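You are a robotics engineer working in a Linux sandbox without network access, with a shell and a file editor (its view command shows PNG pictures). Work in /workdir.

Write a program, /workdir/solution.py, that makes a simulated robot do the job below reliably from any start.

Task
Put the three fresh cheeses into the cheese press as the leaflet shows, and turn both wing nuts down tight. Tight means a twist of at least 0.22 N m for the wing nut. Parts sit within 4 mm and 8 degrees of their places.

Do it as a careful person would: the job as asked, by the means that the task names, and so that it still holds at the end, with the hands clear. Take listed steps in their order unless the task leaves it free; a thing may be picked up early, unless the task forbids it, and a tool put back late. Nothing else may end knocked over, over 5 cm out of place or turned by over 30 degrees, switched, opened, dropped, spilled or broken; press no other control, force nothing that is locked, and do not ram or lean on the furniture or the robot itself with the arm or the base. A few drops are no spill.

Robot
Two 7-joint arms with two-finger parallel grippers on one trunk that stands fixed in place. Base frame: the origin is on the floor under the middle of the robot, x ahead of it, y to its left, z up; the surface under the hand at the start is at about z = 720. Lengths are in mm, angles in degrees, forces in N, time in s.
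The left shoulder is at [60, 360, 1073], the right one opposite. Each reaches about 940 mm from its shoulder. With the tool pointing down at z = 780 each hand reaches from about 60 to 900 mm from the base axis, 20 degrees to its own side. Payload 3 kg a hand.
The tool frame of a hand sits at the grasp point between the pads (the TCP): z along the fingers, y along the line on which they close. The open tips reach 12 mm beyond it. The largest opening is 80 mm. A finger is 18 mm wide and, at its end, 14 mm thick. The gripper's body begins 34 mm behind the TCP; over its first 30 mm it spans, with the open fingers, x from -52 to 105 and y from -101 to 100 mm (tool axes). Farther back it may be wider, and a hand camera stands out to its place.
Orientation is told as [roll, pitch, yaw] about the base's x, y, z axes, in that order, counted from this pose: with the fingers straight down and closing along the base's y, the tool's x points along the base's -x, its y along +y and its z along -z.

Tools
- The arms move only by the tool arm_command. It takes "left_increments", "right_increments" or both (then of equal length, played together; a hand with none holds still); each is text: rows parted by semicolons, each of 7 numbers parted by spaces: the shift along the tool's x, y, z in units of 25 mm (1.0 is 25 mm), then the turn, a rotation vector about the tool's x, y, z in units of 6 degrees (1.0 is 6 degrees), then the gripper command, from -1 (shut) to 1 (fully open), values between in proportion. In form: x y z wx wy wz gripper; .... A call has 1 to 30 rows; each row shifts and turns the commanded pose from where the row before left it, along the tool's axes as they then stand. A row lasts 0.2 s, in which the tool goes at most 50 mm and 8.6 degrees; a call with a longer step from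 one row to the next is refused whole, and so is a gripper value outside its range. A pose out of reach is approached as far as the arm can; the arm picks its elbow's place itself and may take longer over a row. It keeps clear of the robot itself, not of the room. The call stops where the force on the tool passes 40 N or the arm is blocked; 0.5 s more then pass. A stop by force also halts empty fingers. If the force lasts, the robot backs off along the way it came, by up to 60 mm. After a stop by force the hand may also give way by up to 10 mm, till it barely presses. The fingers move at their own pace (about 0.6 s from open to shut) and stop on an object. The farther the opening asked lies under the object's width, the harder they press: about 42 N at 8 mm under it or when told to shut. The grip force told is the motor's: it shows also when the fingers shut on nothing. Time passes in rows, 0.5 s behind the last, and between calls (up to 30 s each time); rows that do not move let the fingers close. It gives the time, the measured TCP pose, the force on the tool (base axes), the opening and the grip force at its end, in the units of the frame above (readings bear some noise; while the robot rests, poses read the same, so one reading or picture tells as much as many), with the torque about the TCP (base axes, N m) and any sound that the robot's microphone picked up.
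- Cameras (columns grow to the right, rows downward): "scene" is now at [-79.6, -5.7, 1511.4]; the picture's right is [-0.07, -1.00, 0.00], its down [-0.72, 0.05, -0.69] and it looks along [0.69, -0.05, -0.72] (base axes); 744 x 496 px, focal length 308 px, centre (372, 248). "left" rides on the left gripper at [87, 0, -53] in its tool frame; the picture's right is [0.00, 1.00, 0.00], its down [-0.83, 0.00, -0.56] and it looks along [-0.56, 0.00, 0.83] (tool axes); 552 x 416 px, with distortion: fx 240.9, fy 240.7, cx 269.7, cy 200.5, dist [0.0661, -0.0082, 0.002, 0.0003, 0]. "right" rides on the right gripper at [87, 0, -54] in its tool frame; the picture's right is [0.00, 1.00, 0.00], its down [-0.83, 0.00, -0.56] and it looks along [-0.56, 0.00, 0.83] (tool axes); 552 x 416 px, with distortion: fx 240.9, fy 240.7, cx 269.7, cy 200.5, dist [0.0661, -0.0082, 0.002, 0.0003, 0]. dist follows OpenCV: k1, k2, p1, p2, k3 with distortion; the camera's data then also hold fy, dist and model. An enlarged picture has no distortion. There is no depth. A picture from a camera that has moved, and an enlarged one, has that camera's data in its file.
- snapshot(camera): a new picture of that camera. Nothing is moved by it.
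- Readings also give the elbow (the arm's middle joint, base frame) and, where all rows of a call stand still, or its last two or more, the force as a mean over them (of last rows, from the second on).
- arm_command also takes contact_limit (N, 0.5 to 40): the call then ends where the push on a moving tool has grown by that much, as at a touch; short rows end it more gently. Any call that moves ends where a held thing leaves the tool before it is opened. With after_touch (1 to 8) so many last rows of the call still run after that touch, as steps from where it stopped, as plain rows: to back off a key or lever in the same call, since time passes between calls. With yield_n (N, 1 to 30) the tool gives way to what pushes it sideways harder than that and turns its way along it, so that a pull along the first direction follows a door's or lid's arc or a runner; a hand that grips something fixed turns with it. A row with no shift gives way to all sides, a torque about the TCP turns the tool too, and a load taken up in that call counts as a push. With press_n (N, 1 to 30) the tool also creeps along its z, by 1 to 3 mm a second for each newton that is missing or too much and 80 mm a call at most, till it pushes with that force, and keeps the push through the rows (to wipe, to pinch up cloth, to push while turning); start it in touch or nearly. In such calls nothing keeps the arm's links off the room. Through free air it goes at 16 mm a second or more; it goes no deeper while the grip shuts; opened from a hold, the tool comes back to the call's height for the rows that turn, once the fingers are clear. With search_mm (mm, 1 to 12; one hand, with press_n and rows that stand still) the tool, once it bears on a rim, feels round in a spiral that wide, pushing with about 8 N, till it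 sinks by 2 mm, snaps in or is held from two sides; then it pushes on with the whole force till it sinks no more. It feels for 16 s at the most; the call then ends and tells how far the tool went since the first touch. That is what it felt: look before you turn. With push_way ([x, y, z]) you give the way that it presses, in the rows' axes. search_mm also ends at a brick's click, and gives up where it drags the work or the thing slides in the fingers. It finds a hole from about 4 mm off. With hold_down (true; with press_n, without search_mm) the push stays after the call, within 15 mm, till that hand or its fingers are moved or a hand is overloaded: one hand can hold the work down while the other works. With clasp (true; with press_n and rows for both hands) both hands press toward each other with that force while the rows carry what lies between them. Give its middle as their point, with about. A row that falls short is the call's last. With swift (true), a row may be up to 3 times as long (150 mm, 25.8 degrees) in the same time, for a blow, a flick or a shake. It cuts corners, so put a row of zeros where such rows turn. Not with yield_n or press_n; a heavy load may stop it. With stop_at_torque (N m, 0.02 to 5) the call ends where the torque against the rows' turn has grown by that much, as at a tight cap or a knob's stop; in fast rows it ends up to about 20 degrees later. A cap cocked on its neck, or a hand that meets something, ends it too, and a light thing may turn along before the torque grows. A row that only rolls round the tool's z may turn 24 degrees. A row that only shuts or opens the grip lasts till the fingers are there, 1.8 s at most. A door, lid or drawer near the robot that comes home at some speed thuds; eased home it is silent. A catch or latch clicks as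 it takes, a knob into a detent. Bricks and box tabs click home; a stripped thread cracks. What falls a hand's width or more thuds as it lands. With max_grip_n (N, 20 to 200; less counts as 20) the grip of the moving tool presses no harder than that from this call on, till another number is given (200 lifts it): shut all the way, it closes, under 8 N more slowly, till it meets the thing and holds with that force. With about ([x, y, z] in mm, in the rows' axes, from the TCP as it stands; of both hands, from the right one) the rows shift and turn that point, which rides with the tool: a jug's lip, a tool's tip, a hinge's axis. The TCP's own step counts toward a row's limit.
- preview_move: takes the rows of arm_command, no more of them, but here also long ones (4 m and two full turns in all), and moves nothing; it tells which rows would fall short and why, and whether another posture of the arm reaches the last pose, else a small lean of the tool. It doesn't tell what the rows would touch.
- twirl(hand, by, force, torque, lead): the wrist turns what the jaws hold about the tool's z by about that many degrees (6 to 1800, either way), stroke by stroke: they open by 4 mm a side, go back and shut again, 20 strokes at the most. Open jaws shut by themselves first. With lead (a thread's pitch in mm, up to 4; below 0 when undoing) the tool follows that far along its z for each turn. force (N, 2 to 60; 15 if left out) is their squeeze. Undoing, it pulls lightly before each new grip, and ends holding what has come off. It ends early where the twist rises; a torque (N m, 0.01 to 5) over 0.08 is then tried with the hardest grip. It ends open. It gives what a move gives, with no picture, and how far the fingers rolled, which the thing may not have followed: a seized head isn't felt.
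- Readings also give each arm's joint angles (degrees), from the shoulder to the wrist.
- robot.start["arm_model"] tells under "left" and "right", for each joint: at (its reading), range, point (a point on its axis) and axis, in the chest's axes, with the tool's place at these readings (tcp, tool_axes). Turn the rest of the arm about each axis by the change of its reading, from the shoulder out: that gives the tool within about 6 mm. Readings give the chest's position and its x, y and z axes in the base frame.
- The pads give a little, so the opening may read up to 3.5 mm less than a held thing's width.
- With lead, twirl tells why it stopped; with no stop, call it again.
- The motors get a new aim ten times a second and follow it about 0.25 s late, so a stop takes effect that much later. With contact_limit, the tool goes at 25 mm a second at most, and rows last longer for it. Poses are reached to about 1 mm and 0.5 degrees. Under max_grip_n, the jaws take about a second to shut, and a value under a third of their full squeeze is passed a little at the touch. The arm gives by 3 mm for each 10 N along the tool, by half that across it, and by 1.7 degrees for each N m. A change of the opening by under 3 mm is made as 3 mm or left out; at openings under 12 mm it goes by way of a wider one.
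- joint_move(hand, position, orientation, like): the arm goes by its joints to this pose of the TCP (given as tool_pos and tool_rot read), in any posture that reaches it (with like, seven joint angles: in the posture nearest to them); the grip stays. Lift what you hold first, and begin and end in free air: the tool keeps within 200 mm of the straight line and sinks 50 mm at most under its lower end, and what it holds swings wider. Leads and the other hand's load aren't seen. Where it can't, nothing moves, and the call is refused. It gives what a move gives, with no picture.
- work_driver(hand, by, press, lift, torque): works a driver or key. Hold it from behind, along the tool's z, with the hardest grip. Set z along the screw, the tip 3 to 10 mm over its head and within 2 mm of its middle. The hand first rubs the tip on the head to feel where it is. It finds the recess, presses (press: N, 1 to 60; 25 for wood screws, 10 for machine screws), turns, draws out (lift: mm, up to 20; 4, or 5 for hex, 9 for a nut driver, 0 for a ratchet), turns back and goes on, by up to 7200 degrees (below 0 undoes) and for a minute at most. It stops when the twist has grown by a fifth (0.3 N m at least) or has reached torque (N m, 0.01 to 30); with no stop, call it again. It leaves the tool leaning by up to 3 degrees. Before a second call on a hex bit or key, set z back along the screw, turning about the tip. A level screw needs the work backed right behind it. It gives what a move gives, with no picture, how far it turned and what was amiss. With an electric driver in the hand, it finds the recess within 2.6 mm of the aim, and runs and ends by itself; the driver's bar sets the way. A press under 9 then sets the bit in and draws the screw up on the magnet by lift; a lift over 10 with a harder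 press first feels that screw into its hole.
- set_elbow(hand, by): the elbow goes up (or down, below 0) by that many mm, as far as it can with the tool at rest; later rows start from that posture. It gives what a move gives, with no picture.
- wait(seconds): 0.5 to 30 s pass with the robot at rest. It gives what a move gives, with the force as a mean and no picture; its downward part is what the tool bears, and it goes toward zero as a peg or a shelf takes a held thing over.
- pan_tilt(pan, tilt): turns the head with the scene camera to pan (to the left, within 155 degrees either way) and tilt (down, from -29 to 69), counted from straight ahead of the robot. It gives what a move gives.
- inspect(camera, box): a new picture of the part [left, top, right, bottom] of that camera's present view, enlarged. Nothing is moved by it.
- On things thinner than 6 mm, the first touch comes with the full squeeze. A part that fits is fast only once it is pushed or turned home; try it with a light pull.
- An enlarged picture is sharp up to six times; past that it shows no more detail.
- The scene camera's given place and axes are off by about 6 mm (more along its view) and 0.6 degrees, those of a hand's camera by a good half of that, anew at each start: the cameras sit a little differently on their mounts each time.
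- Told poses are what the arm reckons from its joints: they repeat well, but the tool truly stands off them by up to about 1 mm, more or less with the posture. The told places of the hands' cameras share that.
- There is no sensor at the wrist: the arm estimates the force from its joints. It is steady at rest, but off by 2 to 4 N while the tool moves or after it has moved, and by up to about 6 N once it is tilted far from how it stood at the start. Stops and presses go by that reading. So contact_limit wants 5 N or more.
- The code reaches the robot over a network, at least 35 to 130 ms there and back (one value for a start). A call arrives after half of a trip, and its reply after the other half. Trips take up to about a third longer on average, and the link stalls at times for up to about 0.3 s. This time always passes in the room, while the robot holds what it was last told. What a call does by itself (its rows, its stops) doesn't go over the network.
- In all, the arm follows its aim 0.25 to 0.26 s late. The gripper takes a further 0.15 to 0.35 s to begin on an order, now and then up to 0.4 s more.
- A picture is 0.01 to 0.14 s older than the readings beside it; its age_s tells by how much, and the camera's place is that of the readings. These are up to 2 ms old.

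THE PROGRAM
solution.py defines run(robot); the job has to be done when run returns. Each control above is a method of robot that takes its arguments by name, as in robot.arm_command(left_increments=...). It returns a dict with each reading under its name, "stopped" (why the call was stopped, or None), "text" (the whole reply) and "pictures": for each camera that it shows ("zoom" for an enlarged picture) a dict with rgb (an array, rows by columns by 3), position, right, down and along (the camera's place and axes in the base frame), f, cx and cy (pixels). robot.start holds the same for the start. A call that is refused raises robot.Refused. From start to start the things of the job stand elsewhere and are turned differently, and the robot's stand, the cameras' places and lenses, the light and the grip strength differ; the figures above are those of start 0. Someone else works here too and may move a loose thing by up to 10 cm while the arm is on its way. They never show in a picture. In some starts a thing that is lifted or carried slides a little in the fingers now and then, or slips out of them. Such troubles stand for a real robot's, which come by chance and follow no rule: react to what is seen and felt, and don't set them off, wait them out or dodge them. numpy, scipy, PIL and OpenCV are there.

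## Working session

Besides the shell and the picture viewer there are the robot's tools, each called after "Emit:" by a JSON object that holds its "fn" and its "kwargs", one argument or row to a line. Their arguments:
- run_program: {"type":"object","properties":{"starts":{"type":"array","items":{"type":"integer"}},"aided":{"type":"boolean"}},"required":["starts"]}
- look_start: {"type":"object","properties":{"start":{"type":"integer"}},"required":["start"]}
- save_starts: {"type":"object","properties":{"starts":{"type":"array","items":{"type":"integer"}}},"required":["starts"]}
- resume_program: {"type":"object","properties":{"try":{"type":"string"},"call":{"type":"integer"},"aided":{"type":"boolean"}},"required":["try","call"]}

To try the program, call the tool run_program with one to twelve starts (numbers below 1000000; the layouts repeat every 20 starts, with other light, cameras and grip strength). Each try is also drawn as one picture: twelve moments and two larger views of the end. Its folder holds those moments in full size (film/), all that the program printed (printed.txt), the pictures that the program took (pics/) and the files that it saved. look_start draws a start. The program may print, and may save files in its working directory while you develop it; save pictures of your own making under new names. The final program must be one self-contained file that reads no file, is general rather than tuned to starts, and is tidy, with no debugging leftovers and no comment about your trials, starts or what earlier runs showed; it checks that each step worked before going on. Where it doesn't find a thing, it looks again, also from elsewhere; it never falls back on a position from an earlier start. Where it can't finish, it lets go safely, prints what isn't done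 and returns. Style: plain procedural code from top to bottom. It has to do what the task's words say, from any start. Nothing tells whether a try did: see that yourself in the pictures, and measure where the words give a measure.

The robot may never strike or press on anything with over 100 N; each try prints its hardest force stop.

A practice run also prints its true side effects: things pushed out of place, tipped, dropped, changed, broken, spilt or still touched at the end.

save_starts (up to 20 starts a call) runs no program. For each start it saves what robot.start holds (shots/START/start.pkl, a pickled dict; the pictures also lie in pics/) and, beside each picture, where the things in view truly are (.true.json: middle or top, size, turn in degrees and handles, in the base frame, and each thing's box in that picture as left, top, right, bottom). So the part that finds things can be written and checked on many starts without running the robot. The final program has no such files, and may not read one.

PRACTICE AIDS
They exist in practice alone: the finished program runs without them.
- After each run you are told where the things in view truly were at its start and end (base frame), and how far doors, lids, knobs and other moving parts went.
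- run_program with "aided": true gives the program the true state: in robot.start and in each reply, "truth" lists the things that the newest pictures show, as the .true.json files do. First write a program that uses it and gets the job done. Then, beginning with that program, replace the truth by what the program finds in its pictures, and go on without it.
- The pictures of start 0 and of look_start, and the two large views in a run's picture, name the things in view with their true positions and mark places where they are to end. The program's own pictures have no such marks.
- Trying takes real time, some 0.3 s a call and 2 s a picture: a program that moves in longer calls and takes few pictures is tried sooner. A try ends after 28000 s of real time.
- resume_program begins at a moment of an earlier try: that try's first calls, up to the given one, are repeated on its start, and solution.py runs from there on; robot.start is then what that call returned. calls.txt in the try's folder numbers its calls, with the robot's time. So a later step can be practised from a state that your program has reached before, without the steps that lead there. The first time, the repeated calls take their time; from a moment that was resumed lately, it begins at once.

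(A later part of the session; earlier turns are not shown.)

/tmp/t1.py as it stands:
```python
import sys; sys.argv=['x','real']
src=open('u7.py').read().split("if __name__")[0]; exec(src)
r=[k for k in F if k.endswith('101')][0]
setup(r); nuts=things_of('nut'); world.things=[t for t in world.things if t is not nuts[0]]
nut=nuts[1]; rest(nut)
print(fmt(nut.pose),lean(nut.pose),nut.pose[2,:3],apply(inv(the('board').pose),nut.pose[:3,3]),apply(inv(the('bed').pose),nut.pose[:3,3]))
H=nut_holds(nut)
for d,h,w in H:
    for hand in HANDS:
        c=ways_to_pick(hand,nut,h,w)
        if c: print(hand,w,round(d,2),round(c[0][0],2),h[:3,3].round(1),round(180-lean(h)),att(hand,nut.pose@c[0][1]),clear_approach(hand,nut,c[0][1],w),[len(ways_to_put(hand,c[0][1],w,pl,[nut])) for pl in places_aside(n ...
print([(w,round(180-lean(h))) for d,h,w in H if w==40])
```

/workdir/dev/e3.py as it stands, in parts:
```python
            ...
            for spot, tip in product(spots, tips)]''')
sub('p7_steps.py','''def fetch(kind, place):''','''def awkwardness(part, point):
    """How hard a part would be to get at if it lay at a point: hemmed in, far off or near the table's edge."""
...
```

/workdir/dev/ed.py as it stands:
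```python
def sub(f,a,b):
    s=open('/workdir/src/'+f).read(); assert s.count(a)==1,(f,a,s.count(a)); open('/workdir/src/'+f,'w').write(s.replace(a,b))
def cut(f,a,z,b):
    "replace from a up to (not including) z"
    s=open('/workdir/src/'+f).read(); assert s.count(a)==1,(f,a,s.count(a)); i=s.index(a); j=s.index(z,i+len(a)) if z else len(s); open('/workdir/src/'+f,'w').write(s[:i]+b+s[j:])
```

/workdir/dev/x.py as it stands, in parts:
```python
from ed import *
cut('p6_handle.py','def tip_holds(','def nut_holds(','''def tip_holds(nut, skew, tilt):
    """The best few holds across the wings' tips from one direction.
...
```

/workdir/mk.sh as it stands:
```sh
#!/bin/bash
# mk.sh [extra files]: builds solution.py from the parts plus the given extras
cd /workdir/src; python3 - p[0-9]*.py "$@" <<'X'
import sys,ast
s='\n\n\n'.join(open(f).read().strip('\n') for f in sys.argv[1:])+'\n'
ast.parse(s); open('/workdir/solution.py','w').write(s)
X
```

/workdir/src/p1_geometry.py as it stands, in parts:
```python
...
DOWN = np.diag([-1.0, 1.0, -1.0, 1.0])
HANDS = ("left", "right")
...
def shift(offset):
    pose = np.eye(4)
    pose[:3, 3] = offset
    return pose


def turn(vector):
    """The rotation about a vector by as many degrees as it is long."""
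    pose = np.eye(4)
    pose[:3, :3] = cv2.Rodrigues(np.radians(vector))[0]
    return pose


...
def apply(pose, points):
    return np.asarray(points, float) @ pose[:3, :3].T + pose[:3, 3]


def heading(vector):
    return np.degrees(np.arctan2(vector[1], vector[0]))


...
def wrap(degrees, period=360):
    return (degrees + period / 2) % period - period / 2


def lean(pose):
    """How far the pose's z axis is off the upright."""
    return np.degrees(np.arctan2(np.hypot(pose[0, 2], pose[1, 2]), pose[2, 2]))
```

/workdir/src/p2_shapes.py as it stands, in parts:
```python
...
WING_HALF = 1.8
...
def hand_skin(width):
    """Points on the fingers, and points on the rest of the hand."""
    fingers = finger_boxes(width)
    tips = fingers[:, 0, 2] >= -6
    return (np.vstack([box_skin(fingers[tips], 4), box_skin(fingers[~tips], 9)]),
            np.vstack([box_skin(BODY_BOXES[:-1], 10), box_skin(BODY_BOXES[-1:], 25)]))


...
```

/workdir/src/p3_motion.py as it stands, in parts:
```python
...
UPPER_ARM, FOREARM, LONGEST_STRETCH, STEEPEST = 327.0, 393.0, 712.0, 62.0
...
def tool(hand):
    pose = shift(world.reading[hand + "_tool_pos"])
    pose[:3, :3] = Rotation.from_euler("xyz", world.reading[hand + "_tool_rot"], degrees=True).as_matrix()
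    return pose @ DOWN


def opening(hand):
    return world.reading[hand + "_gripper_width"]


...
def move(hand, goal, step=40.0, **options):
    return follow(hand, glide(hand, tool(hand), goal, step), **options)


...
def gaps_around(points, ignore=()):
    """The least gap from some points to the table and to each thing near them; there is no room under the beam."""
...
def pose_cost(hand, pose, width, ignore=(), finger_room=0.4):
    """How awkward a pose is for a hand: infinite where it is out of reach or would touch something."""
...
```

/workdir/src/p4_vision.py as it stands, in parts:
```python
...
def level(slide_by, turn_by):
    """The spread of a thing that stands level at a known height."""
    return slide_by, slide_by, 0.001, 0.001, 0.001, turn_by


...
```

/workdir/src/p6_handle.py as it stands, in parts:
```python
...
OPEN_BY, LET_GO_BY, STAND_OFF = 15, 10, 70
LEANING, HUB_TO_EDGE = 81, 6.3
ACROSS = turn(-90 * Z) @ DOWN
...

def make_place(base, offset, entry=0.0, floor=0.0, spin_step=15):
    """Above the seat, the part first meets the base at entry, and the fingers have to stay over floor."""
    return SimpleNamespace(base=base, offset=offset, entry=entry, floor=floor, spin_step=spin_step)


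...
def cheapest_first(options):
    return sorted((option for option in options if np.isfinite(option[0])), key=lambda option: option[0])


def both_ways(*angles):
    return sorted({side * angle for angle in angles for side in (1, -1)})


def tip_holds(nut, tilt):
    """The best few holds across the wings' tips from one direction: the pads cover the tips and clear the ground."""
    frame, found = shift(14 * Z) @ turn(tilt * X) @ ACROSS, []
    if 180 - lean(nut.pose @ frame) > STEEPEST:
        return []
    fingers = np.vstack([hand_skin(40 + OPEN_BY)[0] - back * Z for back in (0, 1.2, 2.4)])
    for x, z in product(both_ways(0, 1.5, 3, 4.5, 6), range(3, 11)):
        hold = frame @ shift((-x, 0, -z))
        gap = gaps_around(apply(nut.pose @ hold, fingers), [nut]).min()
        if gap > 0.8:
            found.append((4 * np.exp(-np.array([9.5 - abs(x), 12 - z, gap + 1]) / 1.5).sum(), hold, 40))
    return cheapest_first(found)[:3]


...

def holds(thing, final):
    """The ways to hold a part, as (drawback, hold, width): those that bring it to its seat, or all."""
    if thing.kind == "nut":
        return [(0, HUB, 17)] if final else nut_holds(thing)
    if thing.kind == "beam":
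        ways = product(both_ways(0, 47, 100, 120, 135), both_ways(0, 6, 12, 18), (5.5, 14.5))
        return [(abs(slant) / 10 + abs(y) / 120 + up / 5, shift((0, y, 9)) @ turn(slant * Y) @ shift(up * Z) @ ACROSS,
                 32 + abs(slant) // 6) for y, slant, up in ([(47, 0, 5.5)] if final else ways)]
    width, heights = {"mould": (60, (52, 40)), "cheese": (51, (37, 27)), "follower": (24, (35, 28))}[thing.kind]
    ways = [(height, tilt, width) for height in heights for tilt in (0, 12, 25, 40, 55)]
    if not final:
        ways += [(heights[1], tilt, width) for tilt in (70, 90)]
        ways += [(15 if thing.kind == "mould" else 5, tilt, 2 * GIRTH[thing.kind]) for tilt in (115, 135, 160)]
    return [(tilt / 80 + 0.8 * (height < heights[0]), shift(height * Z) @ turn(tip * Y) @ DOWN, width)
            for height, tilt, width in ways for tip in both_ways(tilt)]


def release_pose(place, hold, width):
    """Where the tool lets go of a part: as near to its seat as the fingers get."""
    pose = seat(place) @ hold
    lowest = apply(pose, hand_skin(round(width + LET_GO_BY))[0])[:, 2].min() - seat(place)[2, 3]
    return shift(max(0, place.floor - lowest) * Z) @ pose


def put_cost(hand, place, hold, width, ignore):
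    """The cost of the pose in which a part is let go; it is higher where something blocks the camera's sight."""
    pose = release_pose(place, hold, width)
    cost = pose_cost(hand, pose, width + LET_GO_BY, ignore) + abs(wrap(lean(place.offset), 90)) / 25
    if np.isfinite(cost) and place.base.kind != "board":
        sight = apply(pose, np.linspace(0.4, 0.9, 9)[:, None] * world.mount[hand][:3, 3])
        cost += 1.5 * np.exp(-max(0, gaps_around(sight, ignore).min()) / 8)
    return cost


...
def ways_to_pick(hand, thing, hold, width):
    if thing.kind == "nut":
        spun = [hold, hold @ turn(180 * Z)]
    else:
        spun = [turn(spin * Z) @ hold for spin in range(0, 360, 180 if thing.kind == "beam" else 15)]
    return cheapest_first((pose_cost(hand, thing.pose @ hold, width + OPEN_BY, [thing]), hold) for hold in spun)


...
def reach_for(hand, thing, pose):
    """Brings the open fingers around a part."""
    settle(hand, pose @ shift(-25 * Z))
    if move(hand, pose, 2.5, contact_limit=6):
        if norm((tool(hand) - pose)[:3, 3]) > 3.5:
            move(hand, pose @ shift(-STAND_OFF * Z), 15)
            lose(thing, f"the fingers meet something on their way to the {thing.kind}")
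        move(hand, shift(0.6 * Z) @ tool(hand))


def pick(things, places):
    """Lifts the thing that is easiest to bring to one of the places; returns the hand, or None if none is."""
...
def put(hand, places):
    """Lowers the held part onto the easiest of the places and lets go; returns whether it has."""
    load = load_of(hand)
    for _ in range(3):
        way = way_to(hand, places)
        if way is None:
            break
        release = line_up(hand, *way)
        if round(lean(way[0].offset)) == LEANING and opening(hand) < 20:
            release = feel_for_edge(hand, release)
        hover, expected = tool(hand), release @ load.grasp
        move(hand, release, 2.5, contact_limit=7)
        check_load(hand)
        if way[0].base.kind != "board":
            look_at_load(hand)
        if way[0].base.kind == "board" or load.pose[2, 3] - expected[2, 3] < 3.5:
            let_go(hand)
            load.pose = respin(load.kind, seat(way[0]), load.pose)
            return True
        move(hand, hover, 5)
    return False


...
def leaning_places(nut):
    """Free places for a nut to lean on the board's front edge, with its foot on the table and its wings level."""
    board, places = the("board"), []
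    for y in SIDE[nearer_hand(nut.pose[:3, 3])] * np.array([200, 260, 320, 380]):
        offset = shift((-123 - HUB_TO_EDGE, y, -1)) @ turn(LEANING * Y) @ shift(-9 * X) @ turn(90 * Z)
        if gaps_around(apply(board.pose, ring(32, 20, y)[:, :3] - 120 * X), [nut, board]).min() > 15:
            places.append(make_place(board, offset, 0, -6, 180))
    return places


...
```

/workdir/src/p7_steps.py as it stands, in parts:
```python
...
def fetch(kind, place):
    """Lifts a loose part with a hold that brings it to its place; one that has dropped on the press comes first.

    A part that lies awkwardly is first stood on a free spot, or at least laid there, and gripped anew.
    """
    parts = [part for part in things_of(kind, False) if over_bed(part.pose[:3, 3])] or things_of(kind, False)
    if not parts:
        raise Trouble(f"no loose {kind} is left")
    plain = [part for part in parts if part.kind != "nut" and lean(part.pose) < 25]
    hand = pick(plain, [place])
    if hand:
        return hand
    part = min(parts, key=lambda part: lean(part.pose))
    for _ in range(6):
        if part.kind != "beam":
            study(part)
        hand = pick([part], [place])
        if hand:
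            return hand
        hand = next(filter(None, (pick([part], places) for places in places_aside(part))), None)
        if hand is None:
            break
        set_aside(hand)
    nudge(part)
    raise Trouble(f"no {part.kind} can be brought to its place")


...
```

Emit:
{"fn": "run_program", "kwargs": {
  "starts": [120,77,124,128,113],
  "aided": true
}}

```text
start 120: the program ran to its end; ended at 474 s after 330 calls; force stops 0; side effects: none; picture: runs/055_start120/film.png
truly, at the start (base frame, mm): press bed middle [801.0, -42.0, 802.0], turned 88.0 degrees; cheese mould middle [678.0, 165.0, 761.0], turned -90.0 degrees; fresh cheese middle [718.0, -280.0, 752.0], turned -79.0 degrees; wooden follower middle [753.0, 192.0, 751.0], turned -100.0 degrees; cheese mould middle [678.0, 255.0, 761.0], turned -90.0 degrees; fresh cheese middle [817.0, -484.0, 746.0], turned 15.0 degrees; wooden follower middle [831.0, 253.0, 751.0], turned -169.0 degrees; cheese mould middle [612.0, 408.0, 756.0], turned 75.0 degrees; fresh cheese middle [791.0, -363.0, 750.0], turned -157.0 degrees; wooden follower middle [757.0, 399.0, 747.0], turned 70.0 degrees; press beam middle [663.0, -45.0, 751.0], turned -90.0 degrees; wing nut middle [615.0, -334.0, 729.0], turned -179.0 degrees; wing nut middle [674.0, -477.0, 731.0], turned -177.0 degrees; draining board middle [735.0, -45.0, 731.0], turned -90.0 degrees
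truly, at the end (base frame, mm): press bed middle [801.0, -42.0, 802.0], turned 88.0 degrees; cheese mould middle [678.0, 165.0, 761.0], turned -90.0 degrees; fresh cheese middle [718.0, -280.0, 752.0], turned -79.0 degrees; wooden follower middle [753.0, 192.0, 751.0], turned -100.0 degrees; cheese mould middle [678.0, 255.0, 761.0], turned -90.0 degrees; fresh cheese middle [817.0, -484.0, 746.0], turned 15.0 degrees; wooden follower middle [831.0, 253.0, 751.0], turned -169.0 degrees; cheese mould middle [612.0, 408.0, 756.0], turned 75.0 degrees; fresh cheese middle [791.0, -363.0, 750.0], turned -157.0 degrees; wooden follower middle [757.0, 399.0, 747.0], turned 70.0 degrees; press beam middle [663.0, -45.0, 751.0], turned -90.0 degrees; wing nut middle [583.0, -428.0, 731.0], turned 89.0 degrees; wing nut middle [617.0, -366.0, 731.0], turned 91.0 degrees; draining board middle [735.0, -45.0, 731.0], turned -90.0 degrees; wrapped cheese middle [595.0, -720.0, 740.0], turned -94.0 degrees; pasta box middle [690.0, -740.0, 750.0], turned -87.0 degrees
the nut has slipped out of the right hand

start 77: the program ran to its end; ended at 343 s after 235 calls; force stops 0; side effects: none; picture: runs/055_start77/film.png
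truly, at the start (base frame, mm): press bed middle [774.0, -7.0, 802.0], turned -87.0 degrees; cheese mould middle [639.0, 389.0, 761.0], turned 117.0 degrees; fresh cheese middle [769.0, -243.0, 750.0], turned -78.0 degrees; wooden follower middle [677.0, 276.0, 751.0], turned -74.0 degrees; cheese mould middle [582.0, 293.0, 758.0], turned -90.0 degrees; fresh cheese middle [797.0, -446.0, 746.0], turned -140.0 degrees; wooden follower middle [750.0, 200.0, 751.0], turned -60.0 degrees; cheese mould middle [846.0, 261.0, 756.0], turned 18.0 degrees; fresh cheese middle [679.0, -462.0, 745.0], turned 92.0 degrees; wooden follower middle [834.0, 349.0, 747.0], turned -132.0 degrees; press beam middle [652.0, -14.0, 751.0], turned -87.0 degrees; wing nut middle [614.0, -308.0, 729.0], turned -161.0 degrees; wing nut middle [701.0, -358.0, 741.0], turned -74.0 degrees; draining board middle [724.0, -10.0, 731.0], turned -87.0 degrees
truly, at the end (base frame, mm): press bed middle [774.0, -7.0, 802.0], turned -87.0 degrees; cheese mould middle [639.0, 389.0, 761.0], turned 117.0 degrees; fresh cheese middle [769.0, -243.0, 750.0], turned -78.0 degrees; wooden follower middle [677.0, 276.0, 751.0], turned -74.0 degrees; cheese mould middle [582.0, 293.0, 758.0], turned -90.0 degrees; fresh cheese middle [797.0, -446.0, 746.0], turned -140.0 degrees; wooden follower middle [750.0, 200.0, 751.0], turned -60.0 degrees; cheese mould middle [846.0, 261.0, 756.0], turned 18.0 degrees; fresh cheese middle [679.0, -462.0, 745.0], turned 92.0 degrees; wooden follower middle [834.0, 349.0, 747.0], turned -132.0 degrees; press beam middle [652.0, -14.0, 751.0], turned -87.0 degrees; wing nut middle [572.0, 6.0, 729.0], turned -87.0 degrees; wing nut middle [702.0, -361.0, 741.0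], turned -74.0 degrees; draining board middle [724.0, -10.0, 731.0], turned -87.0 degrees; wrapped cheese middle [595.0, -720.0, 740.0], turned -94.0 degrees; pasta box middle [690.0, -740.0, 750.0], turned -87.0 degrees

start 124: the program ran to its end; ended at 510 s after 335 calls; force stops 0; side effects: none; picture: runs/055_start124/film.png
truly, at the start (base frame, mm): press bed middle [820.0, -90.0, 802.0], turned -90.0 degrees; cheese mould middle [699.0, 136.0, 761.0], turned -179.0 degrees; fresh cheese middle [700.0, -286.0, 752.0], turned 36.0 degrees; wooden follower middle [637.0, 38.0, 746.0], turned -2.0 degrees; cheese mould middle [795.0, 159.0, 761.0], turned 125.0 degrees; fresh cheese middle [798.0, -530.0, 746.0], turned -32.0 degrees; wooden follower middle [901.0, 153.0, 747.0], turned -51.0 degrees; cheese mould middle [745.0, 359.0, 756.0], turned 12.0 degrees; fresh cheese middle [712.0, -369.0, 752.0], turned 22.0 degrees; wooden follower middle [832.0, 346.0, 748.0], turned 34.0 degrees; press beam middle [698.0, -90.0, 751.0], turned -90.0 degrees; wing nut middle [637.0, -503.0, 729.0], turned 95.0 degrees; wing nut middle [783.0, -363.0, 739.0], turned 17.0 degrees; draining board middle [770.0, -90.0, 731.0], turned -90.0 degrees
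truly, at the end (base frame, mm): press bed middle [820.0, -90.0, 802.0], turned -90.0 degrees; cheese mould middle [699.0, 136.0, 761.0], turned -179.0 degrees; fresh cheese middle [700.0, -286.0, 752.0], turned 36.0 degrees; wooden follower middle [637.0, 38.0, 746.0], turned -2.0 degrees; cheese mould middle [795.0, 159.0, 761.0], turned 125.0 degrees; wooden follower middle [902.0, 153.0, 746.0], turned -51.0 degrees; cheese mould middle [745.0, 359.0, 756.0], turned 12.0 degrees; fresh cheese middle [712.0, -369.0, 752.0], turned 22.0 degrees; wooden follower middle [832.0, 346.0, 748.0], turned 35.0 degrees; press beam middle [698.0, -90.0, 751.0], turned -90.0 degrees; wing nut middle [637.0, -503.0, 729.0], turned 95.0 degrees; wing nut middle [624.0, -408.0, 728.0], turned 91.0 degrees; draining board middle [770.0, -90.0, 731.0], turned -90.0 degrees; wrapped cheese middle [645.0, -770.0, 740.0], turned -94.0 degrees; pasta box middle [740.0, -790.0, 750.0], turned -87.0 degrees; cheese press leaflet middle [1039.0, -334.0, 853.0], turned -78.0 degrees

start 128: the program ran to its end; ended at 350 s after 251 calls; force stops 0; side effects: none; picture: runs/055_start128/film.png
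truly, at the start (base frame, mm): press bed middle [782.0, -20.0, 802.0], turned -89.0 degrees; cheese mould middle [858.0, 399.0, 756.0], turned -2.0 degrees; fresh cheese middle [635.0, -350.0, 752.0], turned -55.0 degrees; wooden follower middle [646.0, 186.0, 751.0], turned 118.0 degrees; cheese mould middle [863.0, 181.0, 756.0], turned 71.0 degrees; fresh cheese middle [801.0, -272.0, 750.0], turned 12.0 degrees; wooden follower middle [775.0, 280.0, 751.0], turned -89.0 degrees; cheese mould middle [683.0, 386.0, 761.0], turned -126.0 degrees; fresh cheese middle [816.0, -466.0, 745.0], turned 16.0 degrees; wooden follower middle [641.0, 269.0, 751.0], turned -59.0 degrees; press beam middle [660.0, -23.0, 751.0], turned -89.0 degrees; wing nut middle [705.0, -377.0, 741.0], turned 115.0 degrees; wing nut middle [711.0, -305.0, 741.0], turned -52.0 degrees; draining board middle [732.0, -21.0, 731.0], turned -89.0 degrees
truly, at the end (base frame, mm): press bed middle [782.0, -20.0, 802.0], turned -89.0 degrees; cheese mould middle [858.0, 399.0, 756.0], turned -2.0 degrees; fresh cheese middle [635.0, -350.0, 752.0], turned -55.0 degrees; wooden follower middle [646.0, 186.0, 751.0], turned 118.0 degrees; cheese mould middle [864.0, 181.0, 756.0], turned 71.0 degrees; fresh cheese middle [801.0, -272.0, 750.0], turned 12.0 degrees; wooden follower middle [775.0, 280.0, 751.0], turned -89.0 degrees; cheese mould middle [683.0, 386.0, 761.0], turned -126.0 degrees; wooden follower middle [641.0, 269.0, 751.0], turned -59.0 degrees; press beam middle [660.0, -23.0, 751.0], turned -89.0 degrees; wing nut middle [593.0, -221.0, 728.0], turned 95.0 degrees; wing nut middle [711.0, -305.0, 741.0], turned -52.0 degrees; draining board middle [732.0, -21.0, 731.0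], turned -89.0 degrees

start 113: the program ran to its end; ended at 410 s after 295 calls; force stops 0; side effects: none; picture: runs/055_start113/film.png
truly, at the start (base frame, mm): press bed middle [775.0, 56.0, 802.0], turned -90.0 degrees; cheese mould middle [672.0, 266.0, 761.0], turned -90.0 degrees; fresh cheese middle [674.0, -161.0, 752.0], turned 175.0 degrees; wooden follower middle [593.0, 474.0, 746.0], turned -63.0 degrees; cheese mould middle [672.0, 356.0, 761.0], turned -90.0 degrees; fresh cheese middle [696.0, -314.0, 752.0], turned -8.0 degrees; wooden follower middle [857.0, 493.0, 746.0], turned -28.0 degrees; cheese mould middle [726.0, 454.0, 761.0], turned 71.0 degrees; fresh cheese middle [815.0, -236.0, 750.0], turned 173.0 degrees; wooden follower middle [837.0, 411.0, 751.0], turned 87.0 degrees; press beam middle [653.0, 56.0, 751.0], turned -90.0 degrees; wing nut middle [812.0, -354.0, 739.0], turned 161.0 degrees; wing nut middle [589.0, -243.0, 729.0], turned -171.0 degrees; draining board middle [725.0, 56.0, 731.0], turned -90.0 degrees
truly, at the end (base frame, mm): press bed middle [775.0, 56.0, 802.0], turned -90.0 degrees; cheese mould middle [672.0, 266.0, 761.0], turned -90.0 degrees; fresh cheese middle [674.0, -161.0, 752.0], turned 175.0 degrees; wooden follower middle [593.0, 474.0, 746.0], turned -64.0 degrees; cheese mould middle [672.0, 356.0, 761.0], turned -90.0 degrees; fresh cheese middle [696.0, -314.0, 752.0], turned -8.0 degrees; wooden follower middle [857.0, 493.0, 746.0], turned -28.0 degrees; cheese mould middle [726.0, 454.0, 761.0], turned 71.0 degrees; fresh cheese middle [815.0, -236.0, 750.0], turned 173.0 degrees; wooden follower middle [837.0, 411.0, 751.0], turned 87.0 degrees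; press beam middle [653.0, 56.0, 751.0], turned -90.0 degrees; wing nut middle [604.0, -267.0, 731.0], turned 87.0 degrees; draining board middle [725.0, 56.0, 731.0], turned -90.0 degrees; wrapped cheese middle [595.0, -620.0, 740.0], turned -94.0 degrees; pasta box middle [690.0, -640.0, 750.0], turned -87.0 degrees; cheese press leaflet middle [1007.0, -99.0, 853.0], turned -87.0 degrees
```

```bash
cd /workdir; for s in 120 77 124 128 113; do echo == $s; grep -E "STANCE|choose ->|PRINT|SLIP|feel_for|HELD|none" runs/055_start$s/notes.txt | sed -e 's/nut at.*lean/lean/' -e 's/cpu.*//' | cut -c1-130 | head -44; done
```

```text
== 120
 112.3 STANCE lean 90 roll -17 [-120.3 -298.7    0.4] ERR [-0.9  0.4 -0. ] tilt 89.9/90
 112.3 choose ->('board', 81) right lean 90 hold [ 0. 15.  6.] 90 w 11 sw 1,-17 roll -46 
 142.3 feel_for_edge d [-1.5 -0. ] now [734.2 -45. ] true [[735.0, -45.0]]
 155.6 STANCE lean 81 roll -1 [-129.5 -380.9   -0. ] ERR [-0.7  0.5 -0.4] tilt 80.9/81
 155.6 choose ->('board', 0) right lean 81 hold [-0.  8. 13.] 55 w 40 sw -1,26 roll -38 
 178.7 HELD [[-5.4, 5.4], [-5.5, 5.6]]
 190.7 STANCE lean 123 roll 1 [-159.9 -380.1    6.3] ERR [-1.4  0.2 -0.2] tilt 123.2/122
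 190.7 choose ->('board', 81) right lean 123 hold [-0.  8.  6.] 102 w 40 sw 0,21 roll -37 
 223.8 STANCE lean 81 roll -1 [-129.5 -380.2    0.1] ERR [-0.7  0.3 -0.3] tilt 80.9/81
 223.8 choose ->('board', 0) right lean 81 hold [-0.  8. 13.] 55 w 40 sw -1,26 roll -39 
 246.3 HELD [[-5.2, 5.3], [-5.7, 6.1]]
 258.3 STANCE lean 123 roll 1 [-160.3 -380.2    6.2] ERR [-0.8 -0.1 -0.3] tilt 123.0/122
 258.3 choose ->('board', 81) right lean 123 hold [-0.  8.  6.] 102 w 40 sw 1,21 roll -37 
 314.6 STANCE lean 89 roll 20 [-142.9   37.9    0.5] ERR [-0.8 -0.7  0.1] tilt 89.4/90
 314.6 choose ->('board', 81) right lean 89 hold [ 3. 15.  6.] 90 w 11 sw -10,1 roll 10 
 350.9 feel_for_edge d [0.2 0. ] now [734.4 -45. ] true [[735.0, -45.0]]
 363.8 STANCE lean 80 roll -1 [-128.6 -380.1    0. ] ERR [-0.8 -0.3 -0.2] tilt 80.1/80
 363.8 choose ->('board', 0) right lean 80 hold [-0.  8. 13.] 55 w 40 sw -2,25 roll -37 
 386.6 HELD [[-5.6, 5.4], [-5.8, 5.8]]
 398.4 STANCE lean 123 roll 1 [-158.5 -380.6    6.1] ERR [-0.9  0.4 -0.4] tilt 122.9/122
 398.4 choose ->('board', 81) right lean 123 hold [-0.  8.  6.] 102 w 40 sw -1,21 roll -34 
 415.2   SLIP right nut rows 5 from [ 593. -425.  736.] at [ 592. -425.  762.] to [ 593. -425.  762.] F 0.0 
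 415.2 PRINT the nut has slipped out of the right hand
 435.3 STANCE lean 79 roll 1 [ -64.  -440.9    0. ] ERR [-1.4 -0.2 -0.1] tilt 79.4/80
 435.3 choose nut->('board', 0) none 
 435.3 choose ->('board', 81) right lean 79 hold [ 0. 15.  6.] 90 w 11 sw 11,1 roll -31 
 468.5 feel_for_edge d [0.3 0. ] now [734.7 -45. ] true [[735.0, -45.0]]
== 77
 104.8 STANCE lean 90 roll -18 [-118.3 -303.2    0.4] ERR [ 0.6 -0.3 -0. ] tilt 90.2/90
 104.8 choose ->('board', 81) right lean 90 hold [ 0. 15.  6.] 90 w 11 sw 5,-17 roll -31 
 136.9 feel_for_edge d [1.6 0.1] now [726.3  -9.4] true [[724.0, -10.0]]
 150.8 STANCE lean 80 roll -2 [-129.1 -380.2    0. ] ERR [ 0.4 -0.5 -0.3] tilt 80.1/81
 150.8 choose ->('board', 0) right lean 80 hold [-0.  8. 11.] 67 w 40 sw -2,13 roll 141 
 163.7 choose nut->('board', 0) none 
 163.7 choose ->('board', 81) right lean 80 hold [ 0. 15.  6.] 90 w 11 sw -0,-10 roll 52 
 196.5 feel_for_edge d [0.2 0. ] now [726.5  -9.4] true [[724.0, -10.0]]
 208.1 STANCE lean 79 roll -0 [-128.3 -200.     0. ] ERR [ 0.8  0.  -0.1] tilt 79.0/80
 208.1 choose nut->('board', 0) none 
 208.1 choose ->('board', 81) right lean 79 hold [ 0. 15.  6.] 90 w 11 sw 0,-11 roll 31 
 240.8 feel_for_edge d [0.6 0. ] now [727.1  -9.3] true [[724.0, -10.0]]
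 252.3 STANCE lean 75 roll -1 [-127.9 -260.3    0. ] ERR [0.9 0.2 0.5] tilt 75.2/80
 252.3 choose ->('board', 0) right lean 75 hold [-0.  8. 12.] 55 w 40 sw -2,20 roll -52 
 275.2 HELD [[-5.9, 6.8], [-6.1, 6.6]]
 287.6 STANCE lean 123 roll 0 [-159.9 -259.4    5.9] ERR [ 0.6 -0.5 -0.4] tilt 122.6/122
 287.6 choose ->('board', 81) right lean 123 hold [-0.  8.  6.] 102 w 40 sw -0,21 roll -52 
 342.4 STANCE lean 91 roll 17 [-142.1   20.1    0.5] ERR [ 0.9 -0.  -0. ] tilt 90.9/90
 342.4 choose nut->('board', 81) none 
== 124
 109.7 STANCE lean 90 roll -0 [   9.9 -262.3   10. ] ERR [-0.4  0.7  0.1] tilt 89.7/90
 109.7 choose ->('board', 81) right lean 90 hold [ 0. 15.  6.] 90 w 11 sw -0,0 roll -28 
 142.1 feel_for_edge d [ 0.7 -0. ] now [770.3 -89.6] true [[770.0, -90.0]]
 154.5 STANCE lean 81 roll -1 [-129.6 -320.4    0. ] ERR [ 0.2  0.3 -0.4] tilt 80.8/80
 154.5 choose ->('board', 0) right lean 81 hold [-0.  8. 11.] 67 w 40 sw -1,14 roll 140 
 183.9 HELD [[5.6, 4.5], [5.9, 5.9]]
 199.2 STANCE lean 123 roll 0 [-159.9 -319.     6. ] ERR [-0.4  0.4 -0.4] tilt 122.9/122
 199.2 choose ->('board', 81) right lean 123 hold [-0.  8.  6.] 102 w 40 sw 2,21 roll -44 
 255.2 STANCE lean 90 roll 19 [-142.1  -41.1    0.4] ERR [-0.7  0.3  0. ] tilt 89.6/90
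 255.2 choose ->('board', 81) right lean 90 hold [ 0. 15.  6.] 90 w 11 sw -19,0 roll 22 
 293.9 feel_for_edge d [-1.  0.] now [769.3 -89.6] true [[770.0, -90.0]]
 308.3 STANCE lean 80 roll -1 [-128.3 -319.3    0. ] ERR [ 0.2  0.3 -0.2] tilt 79.6/80
 308.3 choose ->('board', 0) right lean 80 hold [-0.  7. 10.] 67 w 40 sw -1,13 roll 139 
 336.8 HELD [[5.3, 5.3], [5.6, 6.6]]
 352.3 STANCE lean 123 roll -0 [-159.5 -318.4    5.9] ERR [-0.   0.4 -0.4] tilt 122.7/122
 352.3 choose ->('board', 81) right lean 123 hold [-4. 14.  1.] 106 w 11 sw 14,16 roll 45 
 384.8 feel_for_edge d [ 1. -0.] now [770.3 -89.6] true [[770.0, -90.0]]
 396.7 STANCE lean 80 roll -1 [-129.5 -322.4    0. ] ERR [ 0.  -0.  -0.2] tilt 79.9/80
 396.7 choose ->('board', 0) right lean 80 hold [-0.  8. 11.] 67 w 40 sw -1,13 roll 138 
 425.5 HELD [[5.4, 5.7], [5.4, 6.8]]
 441.1 STANCE lean 123 roll 0 [-161.3 -322.     5.9] ERR [-0.9  0.1 -0.4] tilt 122.7/122
 441.1 choose ->('board', 81) right lean 123 hold [-0.  8.  6.] 102 w 40 sw 1,21 roll -41 
 475.9 STANCE lean 80 roll -1 [-129.6 -319.6    0. ] ERR [-0.1 -0.1 -0.2] tilt 80.0/80
 475.9 choose ->('board', 0) right lean 80 hold [-0.  8. 11.] 67 w 40 sw -1,13 roll 140 
 504.1 HELD [[7.4, 5.3], [7.0, 6.4]]
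== 128
 107.3 STANCE lean 91 roll -19 [ -43.4 -363.6   12.6] ERR [-0.2 -0.2 -0.1] tilt 90.6/90
 107.3 choose ->('board', 81) right lean 91 hold [ 0. 15.  6.] 90 w 11 sw -17,-7 roll 71 
 138.2 feel_for_edge d [0.4 0. ] now [732.8 -20.2] true [[732.0, -21.0]]
 149.2 STANCE lean 77 roll -1 [-127.8 -202.3    0. ] ERR [-0.4  0.2  0.2] tilt 77.1/79
 149.2 choose nut->('board', 0) none 
 149.2 choose ->('board', 81) right lean 77 hold [ 0. 15.  6.] 90 w 11 sw -1,-13 roll 31 
 181.2 feel_for_edge d [0.4 0. ] now [733.1 -20.2] true [[732.0, -21.0]]
 192.9 STANCE lean 79 roll -1 [-128.8 -199.7    0. ] ERR [-0.7 -0.  -0. ] tilt 78.9/80
 192.9 choose ->('board', 0) right lean 79 hold [-0.  6.  9.] 78 w 40 sw -1,1 roll 123 
 219.9 HELD [[6.5, 2.9], [6.3, 3.7]]
 233.9 STANCE lean 122 roll 1 [-158.8 -198.5    5.9] ERR [ 0.2  0.2 -0.4] tilt 122.4/122
 233.9 choose ->('board', 81) right lean 122 hold [ 0. 14.  1.] 106 w 11 sw -2,16 roll 38 
 263.6 feel_for_edge d [0.2 0. ] now [733.3 -20.2] true [[732.0, -21.0]]
 274.7 STANCE lean 79 roll -1 [-130.  -201.5    0. ] ERR [-0.7  0.1 -0. ] tilt 78.9/80
 274.7 choose nut->('board', 0) none 
 274.7 choose ->('board', 81) right lean 79 hold [ 0. 15.  6.] 90 w 11 sw -1,-11 roll 32 
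 305.8 feel_for_edge d [-0.1 -0. ] now [733.2 -20.2] true [[732.0, -21.0]]
 316.9 STANCE lean 78 roll 0 [-127.7 -200.1   -0. ] ERR [0.3 0.4 0.1] tilt 77.7/80
 316.9 choose ->('board', 0) right lean 78 hold [ 0. 10. 18.] 90 w 40 sw 0,-12 roll 122 
 344.4 HELD [[-5.0, 9.8], [-4.0, 10.1]]
== 113
 105.1 STANCE lean 91 roll 0 [-133.  -310.3    0.1] ERR [ 1.3 -0.8 -0. ] tilt 90.6/90
 105.1 choose ->('board', 81) right lean 91 hold [ 0. 15.  6.] 90 w 11 sw -1,0 roll 133 
 139.7 feel_for_edge d [-0.6  0. ] now [726.7  54.6] true [[725.0, 56.0]]
 151.1 STANCE lean 80 roll -1 [-129.  -321.1    0. ] ERR [ 0.8  0.  -0.3] tilt 80.3/80
 151.1 choose nut->('board', 0) none 
 151.1 choose ->('board', 81) right lean 80 hold [ 0. 15.  6.] 90 w 11 sw -1,-10 roll 32 
 181.8 feel_for_edge d [ 0.9 -0. ] now [727.6  54.6] true [[725.0, 56.0]]
 193.0 STANCE lean 77 roll -2 [-128.3 -321.3   -0. ] ERR [ 1.6 -0.6  0.3] tilt 76.5/80
 193.0 choose ->('board', 0) right lean 77 hold [-0.  8. 12.] 55 w 40 sw -1,22 roll -56 
 216.3 HELD [[-5.7, 6.5], [-6.1, 5.9]]
 228.4 STANCE lean 123 roll 0 [-160.6 -321.9    5.9] ERR [-0.2 -1.1 -0.4] tilt 122.7/122
 228.4 choose ->('board', 81) right lean 123 hold [-0.  8.  6.] 102 w 40 sw -0,21 roll -55 
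 282.1 STANCE lean 89 roll 19 [-143.   -62.     0.4] ERR [ 0.4 -0.3  0.2] tilt 88.6/90
 282.1 choose ->('board', 81) right lean 89 hold [ 3. 15.  6.] 90 w 11 sw -9,2 roll 9 
 318.5 feel_for_edge d [-2.4  0. ] now [725.2  54.6] true [[725.0, 56.0]]
 332.6 STANCE lean 79 roll -1 [-127.7 -379.9   -0. ] ERR [-0.1 -0.  -0.1] tilt 79.2/80
 332.6 choose nut->('board', 0) none 
 332.6 choose ->('board', 81) right lean 79 hold [ 0. 15.  6.] 90 w 11 sw -1,-11 roll 42 
 364.1 feel_for_edge d [ 1.9 -0. ] now [727.   54.6] true [[725.0, 56.0]]
 374.9 STANCE lean 79 roll -0 [-128.5 -321.7   -0. ] ERR [ 1.3 -0.6 -0. ] tilt 78.8/80
 374.9 choose nut->('board', 0) none 
 374.9 choose ->('board', 81) right lean 79 hold [ 0. 15.  6.] 90 w 11 sw -1,-11 roll 32 
 404.9 feel_for_edge d [-0.4  0. ] now [726.6  54.6] true [[725.0, 56.0]]
```

```bash
cd /workdir/dev; export OMP_NUM_THREADS=1; cat > /tmp/e1.py <<'X'
from ed import *
sub('p6_handle.py','LEANING, HUB_TO_EDGE = 81, 6.3','HUB_TO_EDGE = 6.9')
sub('p6_handle.py','        if gap > 0.8:','        if gap > 0.4:')
sub('p6_handle.py','''def make_place(base, offset, entry=0.0, floor=0.0, spin_step=15):''','''def make_place(base, offset, entry=0.0, floor=0.0, spin_step=15, leaning=False):''')
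sub('p6_handle.py','floor=floor, spin_step=spin_step)','floor=floor, spin_step=spin_step, leaning=leaning)')
sub('p6_handle.py','''    pose = release_pose(place, hold, width)
    cost = pose_cost(hand, pose, width + LET_GO_BY''','''    if place.leaning and abs(width - 11) > 3:
        return np.inf
    pose = release_pose(place, hold, width)
    cost = pose_cost(hand, pose, width + LET_GO_BY''')
sub('p6_handle.py','if round(lean(way[0].offset)) == LEANING and opening(hand) < 20:','if way[0].leaning:')
sub('p6_handle.py','turn(LEANING * Y)','turn(81 * Y)')
sub('p6_handle.py','make_place(board, offset, 0, -6, 180))','make_place(board, offset, floor=-6, spin_step=180, leaning=True))')
sub('p6_handle.py','''with its foot on the table and its wings level."""''','''with its foot on the table and its wings level.

    It is laid there by the hub's faces, and can then be taken by the wings' tips and stood up.
    """''')
sub('p7_steps.py','    for _ in range(6):\n        if part.kind != "beam":','    for _ in range(8):\n        if part.kind != "beam":')
X
PYTHONPATH=/workdir/dev python3 /tmp/e1.py; time python3 u7.py real | cut -c1-150 | awk '{$1="";print}' | sed -e 's/^[^>]*>/>/' -e 's/ [0-9]*s$//' | sort | uniq -c; cd ..; ./mk.sh dbg.py e_m.py
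```

```text
      1  F
      1  STUCK
     18 >81 y-200 | r w40 sw26 g2.4 a[-6. 6.] t55 >33 F
     19 >81 y-380 | r w40 sw26 g2.4 a[-6. 6.] t55 >33 F
      1 >90 | r w11 sw18 g8.6 t90 >81 y-380 | r w40 sw26 g2.4 a[-6. 6.] t55 >33 F
real	2m1.461s
user	3m48.490s
sys	0m0.083s
```

```bash
cd /workdir/dev; export OMP_NUM_THREADS=1; cat > /tmp/e1.py <<'X'
from ed import *
cut('p6_handle.py','def tip_holds(nut, tilt):','def holds(thing, final):','''def rolled(nut):
    """By how many degrees one wing of a lying nut points up; a little counts as none."""
    return wrap(heading(nut.pose[2, :3]) - 90, 180) * (abs(nut.pose[2, 0]) > 0.16)


def tip_holds(nut, tilt):
    """The best few holds across the wings' tips from one direction: the pads cover the tips and clear the ground."""
    frame, found = shift(14 * Z) @ turn(np.clip(rolled(nut), -24, 24) * Z) @ turn(tilt * X) @ ACROSS, []
    if 180 - lean(nut.pose @ frame) > STEEPEST:
        return []
    fingers = np.vstack([hand_skin(40 + OPEN_BY)[0] - back * Z for back in (0, 1.2, 2.4)])
    for x, z in product(both_ways(0, 1.5, 3, 4.5, 6), np.arange(2, 10.1, 0.5)):
        hold = frame @ shift((-x, 0, -z))
        along, _, deep = apply(inv(hold), [(21, 0, 14), (-21, 0, 14)]).T
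        gap = gaps_around(apply(nut.pose @ hold, fingers), [nut]).min()
        margins = np.array([9.5 - abs(along).max(), 12 - deep.max(), gap + 1])
        if margins.min() > 1.4:
            found.append((4 * np.exp(-margins / 1.5).sum(), hold, 40))
    return cheapest_first(found)[:6:2]


def nut_holds(nut):
    """Holds on the hub's faces, across the wings' tips, across the hub from its foot, and on one wing.

    A nut with one wing on the ground tends to roll out of a hold on its tips, so that is the last resort for it.
    """
    found = []
    for face, roll, skew in product((90, -90), both_ways(0, 10, 15, 20, 25), both_ways(0, 4, 8, 12, 16)):
        frame = shift(5.5 * Z) @ turn(roll * Z) @ turn((face + skew) * X) @ DOWN
        found += [(0.7 + abs(roll) / 25 + abs(skew) / 12, frame @ shift(-max(14.6, 13.9 + abs(roll) / 9) * Z), 11)]
    if not (rolled(nut) and any(ways_to_pick(hand, nut, hold, width) for _, hold, width in found for hand in HANDS)):
        for tilt in both_ways(0, 20, 35, 45, 55, 67, 78, 90, 102, 115, 135, 160, 180):
            found += tip_holds(nut, tilt)
    found += [(2.0, turn(tilt * Y) @ shift(4 * Z) @ DOWN, 18) for tilt in both_ways(160, 180)]
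    for end, tilt in product((1, -1), (-20, 0, 20, 40, 60, 90, 120)):
        frame = shift((16 * end, 0, 16 - max(tilt, 0) / 25)) @ turn(end * tilt * Y) @ DOWN
        found += [(1.0, frame @ shift((-3 * end * (tilt > 100), 0, -8)), 2 * WING_HALF)]
    return [option for option in found if nut.pose[2, :3] @ option[1][:3, 2] < -0.45]


''')
sub('p6_handle.py','''    """Brings the open fingers around a part."""''','''    """Brings the open fingers around a part; for a wing tip on the ground, they feel their way further down."""''')
sub('p6_handle.py','''        move(hand, shift(0.6 * Z) @ tool(hand))
''','''        move(hand, shift(0.6 * Z) @ tool(hand))
    if thing.kind == "nut" and rolled(thing) and opening(hand) > 45:
        move(hand, shift(-2.5 * Z) @ pose, 0.8, contact_limit=6)
''')
X
PYTHONPATH=/workdir/dev python3 /tmp/e1.py; python3 /tmp/t1.py; time python3 u7.py real | cut -c1-190 | awk '{$1="";print}' | sed -e 's/^[^>]*w11[^>]*>/>/' -e 's/ [0-9]*s$//' | sort | uniq -c; cd ..; ./mk.sh dbg.py e_m.py
```

```text
[ 830.6 -174.5  731.9] ax [ 0.99 -0.12  0.  ] yaw 83.2 89.95391281665654 [0.04 1.   0.  ] [ 113.41 -262.35   11.91] [  61.99 -263.12    1.91]
right 40 0.43 3.97 [ 0.   8.1 13.5] 115 sw -1,-25 roll -65 True [0, 0, 10, 0]
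right 40 0.44 3.82 [ 0.   8.2 15.1] 115 sw -1,-25 roll -65 True [0, 0, 10, 0]
right 40 0.46 3.68 [ 0.   8.7 14.9] 115 sw -1,-25 roll -65 True [0, 0, 10, 0]
right 40 0.32 2.24 [ 0.   7.2 14. ] 102 sw 1,-12 roll -65 True [0, 0, 12, 0]
right 40 0.33 2.21 [ 0.   7.  15.6] 102 sw 1,-12 roll -65 True [0, 0, 12, 0]
right 40 0.34 2.3 [ 0.   6.7 14.1] 102 sw 1,-12 roll -65 True [0, 0, 12, 0]
[(40, 135), (40, 135), (40, 135), (40, 115), (40, 115), (40, 115), (40, 102), (40, 102), (40, 102), (40, 90), (40, 90), (40, 90), (40, 78), (40, 78), (40, 78), (40, 67), (40, 67), (40, 67), (40, 55), (40, 55), (40, 55), (40, 45), (40, 45), (40, 45), (40, 35), (40, 35), (40, 35)]
      1  F
      1  | r w40 sw12 g0.5 a[6. 4.] t102 >90 | l w11 sw18 g8.6 t90 >81 y380 | l w40 sw26 g2.4 a[-6. 6.] t55 >33 F
     18 >81 y-200 | r w40 sw26 g2.4 a[-6. 6.] t55 >33 F
     19 >81 y-380 | r w40 sw26 g2.4 a[-6. 6.] t55 >33 F
      1 >90 | r w11 sw18 g8.6 t90 >81 y-380 | r w40 sw26 g2.4 a[-6. 6.] t55 >33 F
real	2m36.283s
user	4m54.565s
sys	0m0.103s
```

```bash
cd /workdir; ls; wc -l solution.py src/*.py; cat mk.sh; ls runs | tail -5
```

```text
a.png
all.txt
b.png
bak
c.png
dev
m_scene.png
mk.sh
pics
res.sh
runs
shots
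solution.py
src
start0
  2108 solution.py
    85 src/dbg.py
    12 src/e_a.py
    16 src/e_b.py
    23 src/e_c.py
    23 src/e_data.py
    45 src/e_g.py
    34 src/e_m.py
    10 src/e_n.py
     4 src/e_r.py
    23 src/e_t.py
    83 src/p1_geometry.py
   225 src/p2_shapes.py
   265 src/p3_motion.py
   276 src/p4_vision.py
   302 src/p5_find.py
   420 src/p6_handle.py
   187 src/p7_steps.py
   151 src/p8_nuts.py
    78 src/p9_main.py
  4370 total
#!/bin/bash
# mk.sh [extra files]: builds solution.py from the parts plus the given extras
cd /workdir/src; python3 - p[0-9]*.py "$@" <<'X'
import sys,ast
s='\n\n\n'.join(open(f).read().strip('\n') for f in sys.argv[1:])+'\n'
ast.parse(s); open('/workdir/solution.py','w').write(s)
X
055_start113
055_start120
055_start124
055_start128
055_start77
```

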